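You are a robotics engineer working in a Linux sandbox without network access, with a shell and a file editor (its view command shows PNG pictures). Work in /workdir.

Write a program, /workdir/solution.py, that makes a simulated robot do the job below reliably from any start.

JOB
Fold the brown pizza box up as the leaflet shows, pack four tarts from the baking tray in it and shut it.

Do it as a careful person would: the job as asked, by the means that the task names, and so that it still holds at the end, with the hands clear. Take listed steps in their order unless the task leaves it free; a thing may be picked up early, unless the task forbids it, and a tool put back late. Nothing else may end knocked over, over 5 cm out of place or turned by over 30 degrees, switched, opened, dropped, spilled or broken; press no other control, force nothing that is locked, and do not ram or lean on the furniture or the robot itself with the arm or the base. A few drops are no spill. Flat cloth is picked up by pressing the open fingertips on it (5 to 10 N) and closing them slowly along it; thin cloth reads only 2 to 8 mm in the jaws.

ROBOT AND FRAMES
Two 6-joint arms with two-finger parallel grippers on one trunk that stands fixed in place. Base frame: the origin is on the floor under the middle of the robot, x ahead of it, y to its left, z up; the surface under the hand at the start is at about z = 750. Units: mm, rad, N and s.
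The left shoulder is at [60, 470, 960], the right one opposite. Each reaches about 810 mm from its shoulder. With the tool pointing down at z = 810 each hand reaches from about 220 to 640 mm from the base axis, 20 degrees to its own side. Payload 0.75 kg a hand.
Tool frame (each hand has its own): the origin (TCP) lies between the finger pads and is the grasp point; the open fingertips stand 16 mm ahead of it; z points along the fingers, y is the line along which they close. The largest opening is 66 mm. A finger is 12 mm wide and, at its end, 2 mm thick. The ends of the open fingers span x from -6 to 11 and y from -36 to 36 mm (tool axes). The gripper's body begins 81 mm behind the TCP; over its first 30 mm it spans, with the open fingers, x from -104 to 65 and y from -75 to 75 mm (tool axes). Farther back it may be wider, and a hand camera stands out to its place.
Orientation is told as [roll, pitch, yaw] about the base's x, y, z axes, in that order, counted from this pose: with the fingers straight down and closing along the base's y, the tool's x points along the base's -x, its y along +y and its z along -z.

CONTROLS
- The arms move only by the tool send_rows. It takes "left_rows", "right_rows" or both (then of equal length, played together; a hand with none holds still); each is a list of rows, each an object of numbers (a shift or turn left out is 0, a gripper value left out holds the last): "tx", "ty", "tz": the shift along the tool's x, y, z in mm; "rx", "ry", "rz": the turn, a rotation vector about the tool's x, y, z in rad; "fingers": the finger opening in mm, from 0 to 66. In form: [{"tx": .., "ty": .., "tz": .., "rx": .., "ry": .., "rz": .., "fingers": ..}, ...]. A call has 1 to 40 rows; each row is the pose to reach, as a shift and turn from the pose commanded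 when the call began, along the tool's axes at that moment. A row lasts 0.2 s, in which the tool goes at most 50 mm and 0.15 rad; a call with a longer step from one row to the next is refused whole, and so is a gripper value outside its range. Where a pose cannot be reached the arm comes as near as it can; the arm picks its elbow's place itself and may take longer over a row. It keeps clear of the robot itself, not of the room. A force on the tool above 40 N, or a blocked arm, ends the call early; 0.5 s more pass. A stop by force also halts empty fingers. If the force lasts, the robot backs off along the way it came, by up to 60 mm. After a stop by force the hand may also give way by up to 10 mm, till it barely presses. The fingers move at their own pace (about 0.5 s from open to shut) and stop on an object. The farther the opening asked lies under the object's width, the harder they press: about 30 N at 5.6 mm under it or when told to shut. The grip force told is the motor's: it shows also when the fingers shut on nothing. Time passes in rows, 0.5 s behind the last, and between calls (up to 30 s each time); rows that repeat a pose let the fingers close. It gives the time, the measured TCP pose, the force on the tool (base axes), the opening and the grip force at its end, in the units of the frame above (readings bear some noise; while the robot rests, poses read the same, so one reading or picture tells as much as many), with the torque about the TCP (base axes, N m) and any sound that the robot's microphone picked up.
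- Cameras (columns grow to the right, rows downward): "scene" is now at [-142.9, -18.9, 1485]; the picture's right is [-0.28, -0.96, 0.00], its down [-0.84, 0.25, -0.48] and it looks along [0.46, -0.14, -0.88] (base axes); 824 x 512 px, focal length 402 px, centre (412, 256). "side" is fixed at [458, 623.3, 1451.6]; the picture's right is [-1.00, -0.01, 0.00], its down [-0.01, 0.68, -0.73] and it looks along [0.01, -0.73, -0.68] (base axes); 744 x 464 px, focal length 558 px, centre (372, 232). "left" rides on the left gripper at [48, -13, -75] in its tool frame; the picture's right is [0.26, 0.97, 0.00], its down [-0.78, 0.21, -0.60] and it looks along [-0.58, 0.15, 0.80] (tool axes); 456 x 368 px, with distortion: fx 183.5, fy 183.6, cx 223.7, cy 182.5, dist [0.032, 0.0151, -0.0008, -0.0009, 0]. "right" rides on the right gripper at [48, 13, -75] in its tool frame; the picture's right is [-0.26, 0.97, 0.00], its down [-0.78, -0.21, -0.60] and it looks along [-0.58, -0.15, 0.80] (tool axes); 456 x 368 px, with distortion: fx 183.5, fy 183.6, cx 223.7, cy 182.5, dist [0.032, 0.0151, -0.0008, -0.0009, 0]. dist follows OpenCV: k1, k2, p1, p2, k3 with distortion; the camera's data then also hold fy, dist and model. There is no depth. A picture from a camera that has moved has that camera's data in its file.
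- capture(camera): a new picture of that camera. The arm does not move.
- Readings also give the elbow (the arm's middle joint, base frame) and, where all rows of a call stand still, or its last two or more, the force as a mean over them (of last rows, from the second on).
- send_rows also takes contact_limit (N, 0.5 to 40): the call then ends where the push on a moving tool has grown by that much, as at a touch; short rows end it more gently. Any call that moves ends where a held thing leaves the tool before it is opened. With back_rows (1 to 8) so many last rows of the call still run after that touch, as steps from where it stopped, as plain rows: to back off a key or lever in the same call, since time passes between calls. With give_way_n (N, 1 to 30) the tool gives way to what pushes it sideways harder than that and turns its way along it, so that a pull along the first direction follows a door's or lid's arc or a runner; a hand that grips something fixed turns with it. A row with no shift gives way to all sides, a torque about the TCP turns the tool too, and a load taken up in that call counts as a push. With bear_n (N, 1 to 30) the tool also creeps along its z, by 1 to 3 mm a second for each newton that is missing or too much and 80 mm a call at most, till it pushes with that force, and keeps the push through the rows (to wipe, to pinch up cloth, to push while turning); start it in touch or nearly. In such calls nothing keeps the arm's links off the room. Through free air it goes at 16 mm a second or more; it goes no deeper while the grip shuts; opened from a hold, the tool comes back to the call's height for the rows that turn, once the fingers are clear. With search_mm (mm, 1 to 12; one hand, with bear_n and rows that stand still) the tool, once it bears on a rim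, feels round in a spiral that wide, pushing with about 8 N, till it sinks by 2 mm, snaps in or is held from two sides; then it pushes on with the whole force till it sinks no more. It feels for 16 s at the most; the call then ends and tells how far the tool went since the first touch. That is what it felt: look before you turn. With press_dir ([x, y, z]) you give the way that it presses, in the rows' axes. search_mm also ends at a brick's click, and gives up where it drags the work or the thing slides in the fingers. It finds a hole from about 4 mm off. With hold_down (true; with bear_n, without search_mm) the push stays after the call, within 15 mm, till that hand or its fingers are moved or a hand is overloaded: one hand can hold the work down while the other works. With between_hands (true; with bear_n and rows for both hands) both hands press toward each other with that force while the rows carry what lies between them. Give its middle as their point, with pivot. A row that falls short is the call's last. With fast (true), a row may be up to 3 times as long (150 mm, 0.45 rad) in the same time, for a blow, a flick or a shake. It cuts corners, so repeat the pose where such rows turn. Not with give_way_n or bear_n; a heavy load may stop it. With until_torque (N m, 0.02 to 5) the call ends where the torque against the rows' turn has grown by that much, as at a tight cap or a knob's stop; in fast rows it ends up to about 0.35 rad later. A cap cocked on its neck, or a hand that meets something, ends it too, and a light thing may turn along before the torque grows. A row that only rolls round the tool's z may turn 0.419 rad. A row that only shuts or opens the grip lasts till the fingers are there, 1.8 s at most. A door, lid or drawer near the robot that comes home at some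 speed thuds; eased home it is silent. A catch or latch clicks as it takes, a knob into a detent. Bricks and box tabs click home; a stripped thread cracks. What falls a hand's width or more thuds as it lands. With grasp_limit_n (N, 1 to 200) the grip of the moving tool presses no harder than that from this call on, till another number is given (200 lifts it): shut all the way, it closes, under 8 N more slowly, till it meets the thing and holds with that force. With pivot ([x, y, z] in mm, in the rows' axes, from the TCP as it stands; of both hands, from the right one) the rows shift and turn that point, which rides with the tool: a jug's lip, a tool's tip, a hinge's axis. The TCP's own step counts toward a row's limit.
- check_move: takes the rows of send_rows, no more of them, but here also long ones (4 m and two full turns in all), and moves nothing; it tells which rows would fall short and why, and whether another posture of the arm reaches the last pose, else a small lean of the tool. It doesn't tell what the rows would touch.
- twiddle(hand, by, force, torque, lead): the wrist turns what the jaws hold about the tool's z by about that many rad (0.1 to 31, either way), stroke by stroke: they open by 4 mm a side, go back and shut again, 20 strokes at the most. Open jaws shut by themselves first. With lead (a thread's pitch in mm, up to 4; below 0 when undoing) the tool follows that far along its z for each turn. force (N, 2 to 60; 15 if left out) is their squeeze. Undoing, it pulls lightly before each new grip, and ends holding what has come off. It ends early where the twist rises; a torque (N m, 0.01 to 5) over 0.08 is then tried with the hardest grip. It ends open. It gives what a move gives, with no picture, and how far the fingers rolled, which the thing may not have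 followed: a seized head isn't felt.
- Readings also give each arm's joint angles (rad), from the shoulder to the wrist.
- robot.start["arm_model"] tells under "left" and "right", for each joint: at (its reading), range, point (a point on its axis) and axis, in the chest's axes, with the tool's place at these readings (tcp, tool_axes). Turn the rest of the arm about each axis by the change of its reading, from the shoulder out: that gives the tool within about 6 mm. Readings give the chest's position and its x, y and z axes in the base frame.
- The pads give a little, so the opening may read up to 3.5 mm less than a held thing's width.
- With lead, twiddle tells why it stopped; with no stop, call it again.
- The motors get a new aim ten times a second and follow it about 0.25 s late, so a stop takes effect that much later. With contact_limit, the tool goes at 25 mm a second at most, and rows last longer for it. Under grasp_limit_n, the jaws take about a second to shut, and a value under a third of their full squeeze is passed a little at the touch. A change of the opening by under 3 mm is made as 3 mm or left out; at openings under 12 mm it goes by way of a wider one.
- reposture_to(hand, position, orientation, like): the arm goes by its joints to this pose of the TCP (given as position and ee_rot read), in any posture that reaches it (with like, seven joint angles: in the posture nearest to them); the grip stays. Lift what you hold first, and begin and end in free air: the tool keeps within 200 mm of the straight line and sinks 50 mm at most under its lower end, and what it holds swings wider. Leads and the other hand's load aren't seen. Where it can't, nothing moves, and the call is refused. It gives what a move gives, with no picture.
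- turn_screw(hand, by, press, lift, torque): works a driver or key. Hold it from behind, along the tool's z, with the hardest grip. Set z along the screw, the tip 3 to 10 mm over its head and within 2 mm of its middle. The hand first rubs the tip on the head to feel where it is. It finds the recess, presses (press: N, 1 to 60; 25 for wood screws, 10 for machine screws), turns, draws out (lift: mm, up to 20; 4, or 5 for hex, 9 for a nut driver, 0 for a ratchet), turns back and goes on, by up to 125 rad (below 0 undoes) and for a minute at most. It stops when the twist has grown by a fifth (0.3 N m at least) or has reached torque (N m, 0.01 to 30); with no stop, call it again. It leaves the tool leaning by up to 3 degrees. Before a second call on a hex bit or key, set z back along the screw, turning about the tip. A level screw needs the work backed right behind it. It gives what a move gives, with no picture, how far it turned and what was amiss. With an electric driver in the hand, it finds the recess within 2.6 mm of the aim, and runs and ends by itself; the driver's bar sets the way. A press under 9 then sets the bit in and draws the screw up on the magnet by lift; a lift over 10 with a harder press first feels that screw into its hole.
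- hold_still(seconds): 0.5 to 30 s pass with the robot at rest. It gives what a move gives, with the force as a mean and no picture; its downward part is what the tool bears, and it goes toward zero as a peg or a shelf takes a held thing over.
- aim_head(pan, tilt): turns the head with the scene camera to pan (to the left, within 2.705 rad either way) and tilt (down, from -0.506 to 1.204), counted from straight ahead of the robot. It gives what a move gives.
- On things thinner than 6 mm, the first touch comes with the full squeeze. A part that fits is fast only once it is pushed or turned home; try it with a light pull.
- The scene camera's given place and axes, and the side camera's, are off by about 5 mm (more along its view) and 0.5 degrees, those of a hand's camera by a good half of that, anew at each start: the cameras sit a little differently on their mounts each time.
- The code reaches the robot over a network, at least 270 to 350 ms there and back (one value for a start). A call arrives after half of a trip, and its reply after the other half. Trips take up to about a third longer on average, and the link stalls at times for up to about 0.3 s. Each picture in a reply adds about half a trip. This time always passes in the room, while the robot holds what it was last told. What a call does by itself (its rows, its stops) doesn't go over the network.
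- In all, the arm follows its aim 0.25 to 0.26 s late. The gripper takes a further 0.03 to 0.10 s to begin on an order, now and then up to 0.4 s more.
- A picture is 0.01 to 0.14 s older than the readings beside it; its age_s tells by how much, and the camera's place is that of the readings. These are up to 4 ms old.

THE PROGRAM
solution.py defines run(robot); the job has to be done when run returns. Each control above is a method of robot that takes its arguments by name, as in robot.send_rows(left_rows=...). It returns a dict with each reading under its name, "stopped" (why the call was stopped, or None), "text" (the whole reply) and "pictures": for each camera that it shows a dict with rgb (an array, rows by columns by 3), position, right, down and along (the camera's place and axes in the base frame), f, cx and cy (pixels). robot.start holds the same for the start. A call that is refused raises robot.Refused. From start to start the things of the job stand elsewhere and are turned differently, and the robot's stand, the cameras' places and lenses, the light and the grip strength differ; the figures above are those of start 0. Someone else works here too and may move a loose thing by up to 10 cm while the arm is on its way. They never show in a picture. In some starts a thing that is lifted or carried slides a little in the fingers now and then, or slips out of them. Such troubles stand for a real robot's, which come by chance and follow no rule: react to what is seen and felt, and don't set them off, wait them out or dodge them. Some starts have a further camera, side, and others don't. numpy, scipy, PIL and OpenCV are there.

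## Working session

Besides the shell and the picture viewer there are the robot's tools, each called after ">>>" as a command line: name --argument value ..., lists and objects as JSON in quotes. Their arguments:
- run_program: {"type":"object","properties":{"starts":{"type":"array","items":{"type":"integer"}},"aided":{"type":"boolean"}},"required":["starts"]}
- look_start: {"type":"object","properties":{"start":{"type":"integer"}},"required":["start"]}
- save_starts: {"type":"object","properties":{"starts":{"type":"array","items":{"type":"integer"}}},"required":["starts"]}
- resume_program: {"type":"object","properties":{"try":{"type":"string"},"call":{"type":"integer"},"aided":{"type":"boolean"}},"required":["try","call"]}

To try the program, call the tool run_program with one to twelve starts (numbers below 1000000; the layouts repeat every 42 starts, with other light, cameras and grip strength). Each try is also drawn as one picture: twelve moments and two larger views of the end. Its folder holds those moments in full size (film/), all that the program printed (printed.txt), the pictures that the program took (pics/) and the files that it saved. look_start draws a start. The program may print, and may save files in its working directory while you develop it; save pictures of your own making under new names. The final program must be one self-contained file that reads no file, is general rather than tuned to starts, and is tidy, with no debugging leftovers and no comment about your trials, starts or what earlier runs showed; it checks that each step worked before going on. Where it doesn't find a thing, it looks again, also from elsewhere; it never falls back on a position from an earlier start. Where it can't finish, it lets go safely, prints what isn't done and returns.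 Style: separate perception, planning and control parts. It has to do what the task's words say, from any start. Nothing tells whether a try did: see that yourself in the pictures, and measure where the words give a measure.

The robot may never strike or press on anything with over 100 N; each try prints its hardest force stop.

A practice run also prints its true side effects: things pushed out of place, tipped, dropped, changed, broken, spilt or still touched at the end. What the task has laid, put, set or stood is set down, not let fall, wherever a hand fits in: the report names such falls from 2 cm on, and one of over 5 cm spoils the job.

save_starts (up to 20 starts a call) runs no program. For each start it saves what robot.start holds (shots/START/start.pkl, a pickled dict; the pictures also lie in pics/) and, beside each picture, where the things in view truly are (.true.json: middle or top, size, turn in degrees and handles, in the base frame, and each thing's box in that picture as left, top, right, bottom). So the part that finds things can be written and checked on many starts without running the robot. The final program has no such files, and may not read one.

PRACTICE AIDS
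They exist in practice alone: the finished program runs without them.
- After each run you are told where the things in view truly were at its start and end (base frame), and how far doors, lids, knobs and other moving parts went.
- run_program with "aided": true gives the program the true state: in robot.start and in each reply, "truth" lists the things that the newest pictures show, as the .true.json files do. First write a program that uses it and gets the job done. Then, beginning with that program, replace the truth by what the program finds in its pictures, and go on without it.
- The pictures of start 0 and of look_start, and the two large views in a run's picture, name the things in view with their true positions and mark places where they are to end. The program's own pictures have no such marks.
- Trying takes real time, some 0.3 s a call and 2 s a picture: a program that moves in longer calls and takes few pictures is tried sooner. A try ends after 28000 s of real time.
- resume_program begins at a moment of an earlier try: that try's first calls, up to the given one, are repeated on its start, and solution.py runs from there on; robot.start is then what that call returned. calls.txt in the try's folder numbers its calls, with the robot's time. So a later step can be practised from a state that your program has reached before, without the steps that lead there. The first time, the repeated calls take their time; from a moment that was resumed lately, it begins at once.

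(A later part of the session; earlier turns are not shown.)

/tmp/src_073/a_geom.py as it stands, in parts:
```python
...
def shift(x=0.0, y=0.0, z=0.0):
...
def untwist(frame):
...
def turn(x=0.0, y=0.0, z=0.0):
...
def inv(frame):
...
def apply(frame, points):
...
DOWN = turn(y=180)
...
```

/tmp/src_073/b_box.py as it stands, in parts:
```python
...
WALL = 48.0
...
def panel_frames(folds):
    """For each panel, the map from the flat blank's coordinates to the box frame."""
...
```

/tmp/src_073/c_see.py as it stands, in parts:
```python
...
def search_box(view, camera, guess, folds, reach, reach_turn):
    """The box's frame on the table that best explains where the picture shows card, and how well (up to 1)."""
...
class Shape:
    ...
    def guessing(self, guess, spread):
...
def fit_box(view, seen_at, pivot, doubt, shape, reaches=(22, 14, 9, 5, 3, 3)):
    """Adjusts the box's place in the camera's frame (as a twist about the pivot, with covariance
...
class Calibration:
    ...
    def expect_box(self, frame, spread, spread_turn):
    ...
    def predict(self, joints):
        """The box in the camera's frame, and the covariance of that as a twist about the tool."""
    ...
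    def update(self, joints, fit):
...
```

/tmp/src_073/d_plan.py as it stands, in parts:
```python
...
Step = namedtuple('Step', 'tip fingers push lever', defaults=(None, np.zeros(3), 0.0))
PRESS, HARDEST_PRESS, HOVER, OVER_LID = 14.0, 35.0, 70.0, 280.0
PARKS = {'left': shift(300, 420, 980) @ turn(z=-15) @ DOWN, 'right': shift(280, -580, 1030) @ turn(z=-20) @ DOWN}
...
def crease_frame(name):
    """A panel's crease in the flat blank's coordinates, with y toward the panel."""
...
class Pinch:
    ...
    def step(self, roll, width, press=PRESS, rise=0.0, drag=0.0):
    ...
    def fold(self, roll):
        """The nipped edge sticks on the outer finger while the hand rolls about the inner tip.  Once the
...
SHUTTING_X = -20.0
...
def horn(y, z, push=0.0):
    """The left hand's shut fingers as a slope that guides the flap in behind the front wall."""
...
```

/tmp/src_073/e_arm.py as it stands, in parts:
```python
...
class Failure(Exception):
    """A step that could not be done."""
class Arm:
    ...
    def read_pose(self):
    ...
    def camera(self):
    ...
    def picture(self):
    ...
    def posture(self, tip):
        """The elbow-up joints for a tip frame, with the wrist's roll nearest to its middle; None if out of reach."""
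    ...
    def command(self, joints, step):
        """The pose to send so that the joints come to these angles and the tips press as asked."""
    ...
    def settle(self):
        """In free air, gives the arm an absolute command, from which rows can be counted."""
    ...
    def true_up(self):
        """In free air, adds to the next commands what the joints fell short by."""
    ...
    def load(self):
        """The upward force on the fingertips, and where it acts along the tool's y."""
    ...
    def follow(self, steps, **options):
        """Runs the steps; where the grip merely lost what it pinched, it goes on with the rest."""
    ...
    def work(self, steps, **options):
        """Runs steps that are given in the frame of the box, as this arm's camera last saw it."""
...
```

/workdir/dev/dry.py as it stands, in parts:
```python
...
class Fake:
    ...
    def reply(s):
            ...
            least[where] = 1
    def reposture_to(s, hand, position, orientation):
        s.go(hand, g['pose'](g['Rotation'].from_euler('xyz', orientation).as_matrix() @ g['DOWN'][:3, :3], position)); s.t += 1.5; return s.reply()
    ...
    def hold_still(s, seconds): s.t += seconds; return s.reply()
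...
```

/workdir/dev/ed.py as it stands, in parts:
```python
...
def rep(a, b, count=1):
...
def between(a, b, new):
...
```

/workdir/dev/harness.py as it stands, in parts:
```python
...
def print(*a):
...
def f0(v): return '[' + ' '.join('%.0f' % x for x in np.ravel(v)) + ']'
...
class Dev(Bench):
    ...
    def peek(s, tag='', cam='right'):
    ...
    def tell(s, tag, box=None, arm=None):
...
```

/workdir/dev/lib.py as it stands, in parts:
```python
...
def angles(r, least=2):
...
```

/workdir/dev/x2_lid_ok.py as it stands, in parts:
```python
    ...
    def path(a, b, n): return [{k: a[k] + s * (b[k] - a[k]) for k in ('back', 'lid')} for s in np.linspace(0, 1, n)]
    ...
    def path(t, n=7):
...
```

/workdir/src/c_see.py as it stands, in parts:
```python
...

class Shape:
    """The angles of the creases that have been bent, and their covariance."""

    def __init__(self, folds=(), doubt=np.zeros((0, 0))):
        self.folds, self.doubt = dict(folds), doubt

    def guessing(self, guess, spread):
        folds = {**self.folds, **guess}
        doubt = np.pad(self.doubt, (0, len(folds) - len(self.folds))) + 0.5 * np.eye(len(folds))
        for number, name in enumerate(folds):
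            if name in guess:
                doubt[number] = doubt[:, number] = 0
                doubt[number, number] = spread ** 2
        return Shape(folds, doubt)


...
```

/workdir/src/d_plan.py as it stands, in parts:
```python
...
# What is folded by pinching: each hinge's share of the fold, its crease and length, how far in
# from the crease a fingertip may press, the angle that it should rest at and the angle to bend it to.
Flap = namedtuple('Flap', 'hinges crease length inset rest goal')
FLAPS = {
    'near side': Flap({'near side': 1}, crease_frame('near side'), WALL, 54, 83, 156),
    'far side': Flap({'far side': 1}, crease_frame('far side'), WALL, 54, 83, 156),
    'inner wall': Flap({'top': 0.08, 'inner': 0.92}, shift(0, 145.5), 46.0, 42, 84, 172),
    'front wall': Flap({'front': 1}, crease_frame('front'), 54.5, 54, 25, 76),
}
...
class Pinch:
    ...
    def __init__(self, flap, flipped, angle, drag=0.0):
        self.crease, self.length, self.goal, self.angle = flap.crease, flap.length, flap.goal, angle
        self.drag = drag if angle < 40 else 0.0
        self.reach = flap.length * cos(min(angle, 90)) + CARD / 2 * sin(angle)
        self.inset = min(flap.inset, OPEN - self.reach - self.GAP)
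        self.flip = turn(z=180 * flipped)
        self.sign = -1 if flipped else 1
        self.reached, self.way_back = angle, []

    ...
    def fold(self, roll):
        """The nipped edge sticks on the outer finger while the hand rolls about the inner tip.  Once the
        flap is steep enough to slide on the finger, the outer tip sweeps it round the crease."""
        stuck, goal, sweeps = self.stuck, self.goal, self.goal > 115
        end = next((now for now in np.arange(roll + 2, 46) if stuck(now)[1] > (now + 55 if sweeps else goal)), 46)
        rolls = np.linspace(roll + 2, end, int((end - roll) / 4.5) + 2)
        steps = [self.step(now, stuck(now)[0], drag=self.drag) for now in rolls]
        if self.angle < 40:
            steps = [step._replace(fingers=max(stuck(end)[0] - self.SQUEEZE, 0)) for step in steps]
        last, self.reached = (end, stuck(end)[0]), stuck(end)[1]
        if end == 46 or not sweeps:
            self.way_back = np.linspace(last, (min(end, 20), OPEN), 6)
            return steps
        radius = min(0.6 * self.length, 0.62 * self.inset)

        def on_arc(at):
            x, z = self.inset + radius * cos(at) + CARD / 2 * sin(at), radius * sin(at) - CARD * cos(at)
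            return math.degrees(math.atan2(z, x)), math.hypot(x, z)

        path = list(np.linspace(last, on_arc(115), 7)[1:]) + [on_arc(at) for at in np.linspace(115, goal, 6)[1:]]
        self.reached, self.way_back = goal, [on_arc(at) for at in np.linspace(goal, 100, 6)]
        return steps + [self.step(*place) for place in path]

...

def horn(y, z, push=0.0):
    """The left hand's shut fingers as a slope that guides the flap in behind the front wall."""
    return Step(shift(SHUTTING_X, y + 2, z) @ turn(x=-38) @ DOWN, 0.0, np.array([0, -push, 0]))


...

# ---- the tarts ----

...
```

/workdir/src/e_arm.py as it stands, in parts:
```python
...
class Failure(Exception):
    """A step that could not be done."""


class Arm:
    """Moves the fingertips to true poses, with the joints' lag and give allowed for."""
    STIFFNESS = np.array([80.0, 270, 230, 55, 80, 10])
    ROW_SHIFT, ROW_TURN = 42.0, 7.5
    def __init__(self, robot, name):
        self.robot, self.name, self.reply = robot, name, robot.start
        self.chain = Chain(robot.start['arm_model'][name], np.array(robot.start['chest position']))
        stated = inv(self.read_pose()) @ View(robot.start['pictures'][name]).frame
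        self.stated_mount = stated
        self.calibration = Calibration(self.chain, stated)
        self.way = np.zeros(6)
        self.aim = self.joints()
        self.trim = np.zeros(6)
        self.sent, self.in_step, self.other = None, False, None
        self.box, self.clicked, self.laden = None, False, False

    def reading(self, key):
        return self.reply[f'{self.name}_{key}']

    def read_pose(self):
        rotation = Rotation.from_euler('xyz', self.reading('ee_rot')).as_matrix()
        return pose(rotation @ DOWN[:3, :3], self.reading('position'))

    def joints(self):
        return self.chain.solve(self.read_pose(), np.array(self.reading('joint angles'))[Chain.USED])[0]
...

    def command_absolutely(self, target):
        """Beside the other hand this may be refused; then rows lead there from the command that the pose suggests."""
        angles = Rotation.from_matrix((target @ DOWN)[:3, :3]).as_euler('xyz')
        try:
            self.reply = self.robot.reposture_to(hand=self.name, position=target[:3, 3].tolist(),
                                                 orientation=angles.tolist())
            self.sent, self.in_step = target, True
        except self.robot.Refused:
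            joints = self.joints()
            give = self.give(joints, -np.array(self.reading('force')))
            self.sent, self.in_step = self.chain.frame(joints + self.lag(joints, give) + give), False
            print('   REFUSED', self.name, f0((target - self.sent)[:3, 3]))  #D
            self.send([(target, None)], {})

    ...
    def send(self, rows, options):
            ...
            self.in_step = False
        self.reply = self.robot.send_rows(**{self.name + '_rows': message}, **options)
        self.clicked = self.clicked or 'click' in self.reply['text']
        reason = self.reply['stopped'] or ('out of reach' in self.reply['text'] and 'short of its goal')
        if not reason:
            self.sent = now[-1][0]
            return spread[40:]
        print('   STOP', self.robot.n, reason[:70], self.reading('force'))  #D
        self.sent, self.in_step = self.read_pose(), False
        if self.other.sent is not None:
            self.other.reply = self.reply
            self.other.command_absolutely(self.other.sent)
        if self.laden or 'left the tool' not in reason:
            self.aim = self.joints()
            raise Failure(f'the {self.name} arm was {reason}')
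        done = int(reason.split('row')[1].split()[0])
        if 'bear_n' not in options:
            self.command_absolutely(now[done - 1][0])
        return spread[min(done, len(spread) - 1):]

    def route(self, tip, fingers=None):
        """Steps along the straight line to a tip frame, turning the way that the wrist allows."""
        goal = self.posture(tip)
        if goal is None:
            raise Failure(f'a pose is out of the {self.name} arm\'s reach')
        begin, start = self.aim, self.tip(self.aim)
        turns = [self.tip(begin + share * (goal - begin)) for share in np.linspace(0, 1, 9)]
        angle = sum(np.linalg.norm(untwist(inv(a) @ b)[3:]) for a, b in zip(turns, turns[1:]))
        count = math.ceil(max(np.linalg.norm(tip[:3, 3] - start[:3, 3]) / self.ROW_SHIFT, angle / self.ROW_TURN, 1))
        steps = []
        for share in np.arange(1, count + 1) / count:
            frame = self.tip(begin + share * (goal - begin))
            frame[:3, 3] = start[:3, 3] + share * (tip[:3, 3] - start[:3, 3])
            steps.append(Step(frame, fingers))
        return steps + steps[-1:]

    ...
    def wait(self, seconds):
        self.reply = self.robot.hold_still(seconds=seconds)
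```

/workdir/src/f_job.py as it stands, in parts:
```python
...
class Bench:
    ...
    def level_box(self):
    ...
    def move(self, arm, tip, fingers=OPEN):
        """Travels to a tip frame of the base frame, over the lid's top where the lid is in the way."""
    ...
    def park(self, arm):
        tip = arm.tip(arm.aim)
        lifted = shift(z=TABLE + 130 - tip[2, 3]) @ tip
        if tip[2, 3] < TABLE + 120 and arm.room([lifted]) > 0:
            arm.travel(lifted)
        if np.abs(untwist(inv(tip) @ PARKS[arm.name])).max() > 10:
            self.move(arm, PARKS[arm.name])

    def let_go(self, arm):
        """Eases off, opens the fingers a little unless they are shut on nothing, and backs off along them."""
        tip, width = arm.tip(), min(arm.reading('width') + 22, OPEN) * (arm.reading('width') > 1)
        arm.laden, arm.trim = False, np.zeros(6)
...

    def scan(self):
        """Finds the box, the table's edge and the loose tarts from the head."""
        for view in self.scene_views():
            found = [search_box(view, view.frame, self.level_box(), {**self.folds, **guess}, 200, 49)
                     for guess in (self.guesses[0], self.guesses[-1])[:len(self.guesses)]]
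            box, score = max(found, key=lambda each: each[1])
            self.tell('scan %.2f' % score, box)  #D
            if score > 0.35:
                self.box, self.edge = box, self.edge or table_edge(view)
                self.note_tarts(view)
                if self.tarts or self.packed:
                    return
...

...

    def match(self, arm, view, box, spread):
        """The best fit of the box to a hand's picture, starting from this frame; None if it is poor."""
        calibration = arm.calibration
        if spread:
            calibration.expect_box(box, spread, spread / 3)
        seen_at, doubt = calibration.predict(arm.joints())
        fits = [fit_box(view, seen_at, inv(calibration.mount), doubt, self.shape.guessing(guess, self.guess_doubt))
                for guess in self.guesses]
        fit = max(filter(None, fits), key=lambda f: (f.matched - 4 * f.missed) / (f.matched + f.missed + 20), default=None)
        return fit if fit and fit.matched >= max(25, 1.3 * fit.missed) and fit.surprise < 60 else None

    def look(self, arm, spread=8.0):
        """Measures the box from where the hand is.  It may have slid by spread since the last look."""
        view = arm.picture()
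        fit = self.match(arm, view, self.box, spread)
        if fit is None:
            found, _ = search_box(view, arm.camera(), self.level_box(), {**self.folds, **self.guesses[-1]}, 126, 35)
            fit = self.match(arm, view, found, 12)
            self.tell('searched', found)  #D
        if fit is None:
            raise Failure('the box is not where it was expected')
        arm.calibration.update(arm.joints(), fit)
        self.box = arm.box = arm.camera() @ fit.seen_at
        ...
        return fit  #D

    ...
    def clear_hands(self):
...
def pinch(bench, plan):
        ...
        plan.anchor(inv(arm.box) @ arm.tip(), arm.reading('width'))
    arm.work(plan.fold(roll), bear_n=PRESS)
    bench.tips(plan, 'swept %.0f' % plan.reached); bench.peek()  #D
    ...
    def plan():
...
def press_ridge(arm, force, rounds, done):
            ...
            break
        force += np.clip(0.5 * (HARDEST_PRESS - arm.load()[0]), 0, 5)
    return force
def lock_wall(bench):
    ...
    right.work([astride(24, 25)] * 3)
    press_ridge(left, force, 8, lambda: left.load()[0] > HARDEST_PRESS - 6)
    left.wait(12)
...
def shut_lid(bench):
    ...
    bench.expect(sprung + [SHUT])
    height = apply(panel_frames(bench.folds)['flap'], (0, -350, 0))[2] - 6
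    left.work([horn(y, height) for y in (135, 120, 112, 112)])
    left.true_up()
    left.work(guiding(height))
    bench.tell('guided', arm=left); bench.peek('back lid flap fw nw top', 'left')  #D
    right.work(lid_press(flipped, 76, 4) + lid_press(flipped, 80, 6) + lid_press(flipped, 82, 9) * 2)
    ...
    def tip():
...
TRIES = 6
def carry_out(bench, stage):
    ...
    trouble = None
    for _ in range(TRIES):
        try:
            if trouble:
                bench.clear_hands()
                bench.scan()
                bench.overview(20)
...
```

```bash
cd /workdir; cat > dev/sweeps.py <<'EOF'
import sys, glob, re
for d in sorted(glob.glob('/workdir/runs/%s_start*' % sys.argv[1])):
    L = open(d + '/out.txt').read().split('\n'); stage = None; out = []
    for i, l in enumerate(L):
        if l.startswith('== stage'): stage = int(l.split()[2])
        m = re.search(r'swept (1[5-7]\d) in \[(-?\d+) (-?\d+)\] /(\d+).* F \[(.*)\]', l)
        if m:
            stop = re.search(r'row (\d+)', L[i-1]) if 'STOP' in L[i-1] else None
            prev = next(x for x in L[i::-1] if 'lookR' in x); a = [int(v) for v in re.search(r'T\[(.*?)\]', prev).group(1).split()]
            p = re.search(r'peek \[(.*?)\] ?(.*)', L[i+1])
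            if not p: continue
            b = [int(v) for v in p.group(1).split()]
            out.append('%s/%s%s d%d,%d Fz%s' % (p.group(2).replace(' ', ','), m.group(4), ' S' + stop.group(1) if stop else '', b[0]-a[0], b[1]-a[1], m.group(5).split()[2]))
    print(d.split('/')[-1][4:], ' | '.join(out))
EOF
python3 dev/sweeps.py 073; python3 dev/sweeps.py 072
```

```text
start1 ns=124/20 d5,-2 Fz25 | ns=136/45 S13 d5,1 Fz10 | fs=116/19 S17 d-18,-3 Fz9 | fs=97/40 S13 d-37,-6 Fz8 | fs=95/43 S13 d-41,-5 Fz8
start10 ns=136/24 d-2,-1 Fz23 | fs=108/32 S13 d-26,-5 Fz7 | fs=99/41 S13 d-36,-5 Fz9 | fs=138/44 d-3,-2 Fz12 | inner=146,top=-0/30 d0,1 Fz22
start15 ns=117/33 S13 d11,-2 Fz10 | ns=122/41 S13 d14,-2 Fz15 | ns=133/47 S13 d7,0 Fz9 | nbe=-11,nfe=-11,ns=140/49 d-2,1 Fz22 | fs=101/36 S13 d-33,-3 Fz8 | fs=121/48 d-9,-2 Fz10 | fs=96/42 S13 d-39,-5 Fz8 | fs=98/44 S13 d-42,-8 Fz9 | fs=139/46 d1,0 Fz11 | inner=107/26 S17 d0,-20 Fz14 | inner=155,top=11/42 d0,1 Fz15
start16 ns=138/29 d-2,0 Fz27 | fs=119/24 d-8,-3 Fz11 | fs=97/42 S13 d-39,-5 Fz9 | fs=135/45 d-9,-2 Fz11 | inner=151,top=1/31 d0,1 Fz20
start18 ns=117/20 d9,1 Fz24 | nbe=-13,nfe=-13,ns=141/41 d-2,-1 Fz25 | fs=124/26 d-5,-1 Fz14 | fs=139/43 d1,0 Fz14 | inner=153,nbe=87/31 d0,1 Fz19
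start19 ns=124/19 d4,-2 Fz19 | nbe=-15,nfe=-15,ns=142/44 d-2,0 Fz21 | fs=134,nbe=-8,nfe=-8/34 d-3,-1 Fz12 | fs=136,nbe=-8,nfe=-8/51 d-4,-2 Fz12 | inner=144,top=3/28 d0,1 Fz17
start4 ns=136/25 d-2,1 Fz22 | fs=135/32 d-3,-2 Fz13 | fs=139/51 d-2,-1 Fz15 | inner=146/27 d-1,0 Fz19
start5 ns=116/24 S16 d9,-3 Fz12 | ns=138/44 d-2,1 Fz19 | fs=129/25 d-1,-1 Fz11 | fs=133/47 d-8,-3 Fz14 | fs=131/50 d-8,-4 Fz15 | inner=143,nbe=86,top=1/26 d0,1 Fz14 | inner=155,nbe=86,top=11/42 d0,0 Fz11
start6 ns=123/34 S13 d9,-1 Fz18 | ns=126/42 S13 d9,0 Fz22 | nbe=-19,nfe=-19,ns=144/45 d-2,0 Fz25 | fs=116,nbe=-13,nfe=-13/29 d-13,-2 Fz12 | fs=137,nbe=-13,nfe=-13/41 d-5,-2 Fz11 | inner=149,top=0/28 d-1,1 Fz22
start1 ns=137/28 d-2,1 Fz24 | nbe=-16,nfe=-16,ns=142/51 d-2,0 Fz24 | fs=122,nbe=-9,nfe=-9/20 d-7,-2 Fz10 | fs=139,nbe=-9,nfe=-9/45 d0,0 Fz12 | inner=154,top=1/29 d0,0 Fz19
start10 ns=136/25 d-2,-1 Fz25 | fs=108/28 d-21,-5 Fz10 | fs=138/41 d1,0 Fz12 | inner=144,top=0/29 d0,1 Fz23 | inner=155/42 d-1,-4 Fz12
start11 ns=134/18 d0,-1 Fz20 | nbe=-15,nfe=-15,ns=142/47 d-2,1 Fz22 | fs=114/19 d-18,-1 Fz11 | fs=137/40 d-1,-1 Fz9 | inner=145,top=1/27 d-1,0 Fz17
start12 ns=122/17 d-1,-1 Fz23 | nbe=-9,nfe=-9,ns=139/43 d-1,1 Fz24 | fs=135/35 d-2,0 Fz11 | fs=137/51 d-5,-2 Fz15 | inner=156/31 d0,2 Fz19
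start13 ns=122/23 S17 d4,-2 Fz12 | nbe=-14,nfe=-14,ns=141/40 d-1,0 Fz19 | fs=62/21 d-19,-2 Fz11 | fs=114/19 S20 d-11,2 Fz1 | fs=136/41 d-2,-2 Fz9 | inner=152/28 d0,1 Fz18
start2 ns=130/23 d-1,0 Fz21 | nbe=-10,nfe=-10,ns=142/47 d-1,0 Fz23 | fs=106,nbe=-12,nfe=-12/21 d-20,-2 Fz6 | fs=135,nbe=-12,nfe=-12/40 S13 d-10,-3 Fz9 | inner=142/21 d0,-1 Fz16 | inner=154/42 d-1,-5 Fz5
start4 ns=128/20 d6,-4 Fz20 | nbe=-13,nfe=-13,ns=143/45 d-1,1 Fz25 | fs=125,nbe=-14,nfe=-14/23 d-6,-2 Fz10 | fs=139,nbe=-14,nfe=-14/45 d-4,-3 Fz12 | inner=103,nbe=61,nfe=79/18 S22 d1,-20 Fz3 | inner=155,nbe=61,top=13/42 d-1,1 Fz15
start5 ns=118/23 S17 d7,-4 Fz16 | ns=117/47 S13 d12,-7 Fz13 | fs=124/26 d-3,-2 Fz11 | fs=136/44 d1,-2 Fz10 | ffe=74,inner=114,nbe=76/20 S20 d2,-12 Fz13 | inner=155,nbe=76,top=13/42 d1,3 Fz10
start7 ns=134/20 d4,-5 Fz20 | nbe=-9,nfe=-9,ns=142/50 d-1,0 Fz22 | fs=117,nbe=-11,nfe=-11/20 d-12,-3 Fz4 | fs=138,nbe=-11,nfe=-11/39 d1,0 Fz12 | inner=150,top=0/28 d-1,0 Fz20
start9 ns=136/29 d-2,0 Fz24 | fs=112/20 S1 d-16,-1 Fz6 | fs=137/41 d-1,0 Fz12 | inner=105/19 S21 d2,-18 Fz1 | inner=155/42 d0,1 Fz13
```

```bash
cd /workdir; cat dev/ed.py; python3 - <<'EOF'
import sys; sys.path.insert(0, 'dev')
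from ed import *
rep('''    """A step that could not be done."""
''', '''    """A step that could not be done."""


class Cramped(Failure):
    """The arm cannot follow its rows from the posture that it is in."""
''')
rep('''    def command_absolutely(self, target):''', '''    def unwind(self, tip):
        """In free air, goes to a tip frame by the joints, out of whatever posture the arm is in."""
        joints = self.posture(tip)
        self.command_absolutely(self.command(joints, Step(None)), like=np.insert(joints, 2, 0).tolist())

    def command_absolutely(self, target, **options):''')
rep('''                                                 orientation=angles.tolist())
            self.sent, self.in_step = target, True
''', '''                                                 orientation=angles.tolist(), **options)
            self.in_step = not self.reply['stopped']
            self.sent = target if self.in_step else self.read_pose()
''')
rep('''        self.sent, self.in_step = self.read_pose(), False
        if self.other.sent is not None:
            self.other.reply = self.reply
            self.other.command_absolutely(self.other.sent)
        if self.laden or 'left the tool' not in reason:
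            self.aim = self.joints()
            raise Failure(f'the {self.name} arm was {reason}')
''', '''        self.heed_stop()
        if self.laden or 'left the tool' not in reason:
            self.aim = self.joints()
            raise (Failure if self.reply['stopped'] else Cramped)(f'the {self.name} arm was {reason}')
''')
rep('''    def route(self, tip, fingers=None):''', '''    def heed_stop(self):
        """A stop leaves both arms commanded to where they are; the other one is sent back to its command."""
        self.sent, self.in_step = self.read_pose(), False
        if self.other.sent is not None:
            self.other.reply = self.reply
            self.other.command_absolutely(self.other.sent)

    def route(self, tip, fingers=None):''')
rep('''        self.trim = np.zeros(6)
        if self.sent is None or not self.in_step:
            self.settle()
        self.follow(self.route(tip, fingers))
''', '''        self.trim = np.zeros(6)
        for _ in range(3):
            if not self.in_step:
                self.settle()
            self.follow(self.route(tip, fingers))
            off = untwist(inv(tip) @ self.tip())
            if np.linalg.norm(off[:3]) < 20 and np.linalg.norm(off[3:]) < 5:
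                return
            print('   ASTRAY', self.name, f0(off))  #D
            self.in_step = False
        raise Failure(f'the {self.name} arm does not get to its place')
''')
rep('''        self.reply = self.robot.hold_still(seconds=seconds)
''', '''        self.reply = self.robot.hold_still(seconds=seconds)
        if self.reply['stopped']:
            print('   STOP wait', self.reply['stopped'][:70])  #D
            self.heed_stop()
''')
rep('''        if np.abs(untwist(inv(tip) @ PARKS[arm.name])).max() > 10:
            self.move(arm, PARKS[arm.name])
''', '''        try:
            if np.abs(untwist(inv(tip) @ PARKS[arm.name])).max() > 10:
                self.move(arm, PARKS[arm.name])
        except Cramped:
            arm.unwind(PARKS[arm.name])
''')
rep('''        force += np.clip(0.5 * (HARDEST_PRESS - arm.load()[0]), 0, 5)''', '''        force += np.clip(0.5 * (HARDEST_PRESS - arm.load()[0]), -4, 5)''')
rep('''lambda: left.load()[0] > HARDEST_PRESS - 6)''', '''lambda: -6 < left.load()[0] - HARDEST_PRESS < 2)''')

# the look: an unclear fit is held against a search
between('''    def match(self, arm, view, box, spread):''', '''        arm.calibration.update(arm.joints(), fit)''', '''    def match(self, arm, view, box, spread):
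        """The best fit of the box to a hand's picture, starting from this frame; None if it is poor."""
        calibration = arm.calibration
        if spread:
            calibration.expect_box(box, spread, spread / 3)
        seen_at, doubt = calibration.predict(arm.joints())
        fit = max((fit_box(view, seen_at, inv(calibration.mount), doubt, self.shape.guessing(guess, self.guess_doubt))
                   for guess in self.guesses), key=clarity)
        return fit if fit and fit.matched >= max(25, 1.3 * fit.missed) and fit.surprise < 60 else None

    def look(self, arm, spread=8.0):
        """Measures the box from where the hand is.  It may have slid by spread since the last look."""
        view = arm.picture()
        fit = self.match(arm, view, self.box, spread)
        if clarity(fit) < -0.25:
            found, _ = search_box(view, arm.camera(), self.level_box(), {**self.folds, **self.guesses[-1]}, 126, 35)
            self.tell('searched %.2f' % clarity(fit), found)  #D
            other = self.match(arm, view, found, 12)
            fit = other if clarity(other) > clarity(fit) else self.match(arm, view, self.box, max(spread, 3))
        if fit is None:
            raise Failure('the box is not where it was expected')
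''')
rep('''class Shape:
''', '''def clarity(fit):
    """Near 1 where the picture shows all the edges that it should, below 0 where a fifth of them are missing."""
    return (fit.matched - 4 * fit.missed) / (fit.matched + fit.missed + 20) if fit else -np.inf


class Shape:
''')
rep('''    def scan(self):
        """Finds the box, the table's edge and the loose tarts from the head."""''', '''    def scan(self, turned=49):
        """Finds the box, which may have turned by so much, the table's edge and the loose tarts from the head."""''')
rep('''{**self.folds, **guess}, 200, 49)''', '''{**self.folds, **guess}, 200, turned)''')
rep('''    for _ in range(TRIES):
        try:
            if trouble:
                bench.clear_hands()
                bench.scan()''', '''    for number in range(TRIES):
        try:
            if trouble:
                bench.clear_hands()
                bench.scan(49 if number < 3 else 175)''')

# harder sweeps
rep('''# from the crease a fingertip may press, the angle that it should rest at and the angle to bend it to.
Flap = namedtuple('Flap', 'hinges crease length inset rest goal')''', '''# from the crease a fingertip may press, the angle that it should rest at, the angle to bend it to and the push for that.
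Flap = namedtuple('Flap', 'hinges crease length inset rest goal press')''')
rep('''WALL, 54, 83, 156),
    'far side': Flap({'far side': 1}, crease_frame('far side'), WALL, 54, 83, 156),''', '''WALL, 54, 83, 156, 16),
    'far side': Flap({'far side': 1}, crease_frame('far side'), WALL, 54, 83, 156, 21),''')
rep('''46.0, 42, 84, 172),''', '''46.0, 42, 84, 172, 17),''')
rep('''54.5, 54, 25, 76),''', '''54.5, 54, 25, 76, PRESS),''')
rep('''        self.drag = drag if angle < 40 else 0.0
''', '''        self.drag, self.press = drag if angle < 40 else 0.0, flap.press
''')
rep('''        if end == 46 or not sweeps:
            self.way_back =''', '''        if end == 46 or not sweeps:
            self.press = PRESS
            self.way_back =''')
rep('''        return steps + [self.step(*place) for place in path]''', '''        return steps + [self.step(*place, self.press) for place in path]''')
rep('''    arm.work(plan.fold(roll), bear_n=PRESS)''', '''    steps = plan.fold(roll)
    arm.work(steps, bear_n=plan.press)''')

# guiding the flap by its face
between('''def horn(y, z, push=0.0):''', '''# ---- the tarts ----''', '''def nudge(y, z, inward=0.0, down=0.0):
    """The left hand's shut fingertips at this place before or over the front wall."""
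    return Step(shift(SHUTTING_X, y + 2, z) @ turn(x=-44) @ DOWN, 0.0, np.array([0, -inward, -down]))


def guiding(folds):
    """Steps that lead over the hanging flap, and those that push it by its face in behind the front wall."""
    _, y, z = apply(panel_frames(folds)['flap'], (0, -337, 0))
    over = [(135, z + 20), (y + 12, z + 25), (y + 2, z + 16), (y + 2, z + 16)]
    push = [(y, z + 6), (y, z), (y, z - 4, 0.5, 1), (y - 5, z - 7, 1, 1), (y - 9, z - 11, 2, 1.5), (76, z - 16, 3, 1.5),
            (75, z - 19, 4, 1.5), (74, 72, 4, 1.5), (74, 72, 4, 1.5), (74, 66, 4, 1.5), (74, 61, 4, 1.5),
            (75, 56, 4, 1), (75, 55, 4, 0)]
    return [[nudge(*place) for place in way] for way in (over, push)]


''')
rep('''    height = apply(panel_frames(bench.folds)['flap'], (0, -350, 0))[2] - 6
    left.work([horn(y, height) for y in (135, 120, 112, 112)])
    left.true_up()
    left.work(guiding(height))
''', '''    over, push = guiding(bench.folds)
    left.work(over)
    left.true_up()
    left.work(push[:7])  #D
    bench.tell('bent', arm=left); bench.peek('back lid flap fw nw top', 'left'); push = push[7:]  #D
    left.work(push)
''')
EOF
sed -i 's/horn(/nudge(/g' src/f_job.py; grep -n "horn" src/*.py; sed -i 's/def reposture_to(s, hand, position, orientation)/def reposture_to(s, hand, position, orientation, like=None)/' dev/dry.py; python3 dev/build.py dev && for s in 0 4 7; do python3 dev/dry.py $s; done; cat runs/07[23]_start*/out.txt | grep -o "look[RL] [0-9]*/[0-9]*" | awk '{split($2,a,"/"); c=(a[1]-4*a[2])/(a[1]+a[2]+20); if (c<-0.25) n++; if (c<0) m++; t++} END {print n, m, t}'
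```

```text
import glob
def rep(a, b, count=1):
    hits = [p for p in sorted(glob.glob('/workdir/src/*.py')) if a in open(p).read()]
    assert len(hits) == 1, (len(hits), a)
    s = open(hits[0]).read(); assert count == 0 or s.count(a) == count, (s.count(a), a)
    open(hits[0], 'w').write(s.replace(a, b))
def between(a, b, new):
    hits = [p for p in sorted(glob.glob('/workdir/src/*.py')) if a in open(p).read()]
    assert len(hits) == 1, (len(hits), a)
    s = open(hits[0]).read(); i = s.index(a); j = s.index(b, i + 1) if b else len(s)
    open(hits[0], 'w').write(s[:i] + new + s[j:])
04:51
0 sim time 1138
4 sim time 1107
7 sim time 1118
40 115 1974
```

```bash
cd /workdir; rm -rf /tmp/src_074; cp -r src /tmp/src_074; python3 dev/build.py dev MAX_TROUBLES=8
```

```text
04:51
```

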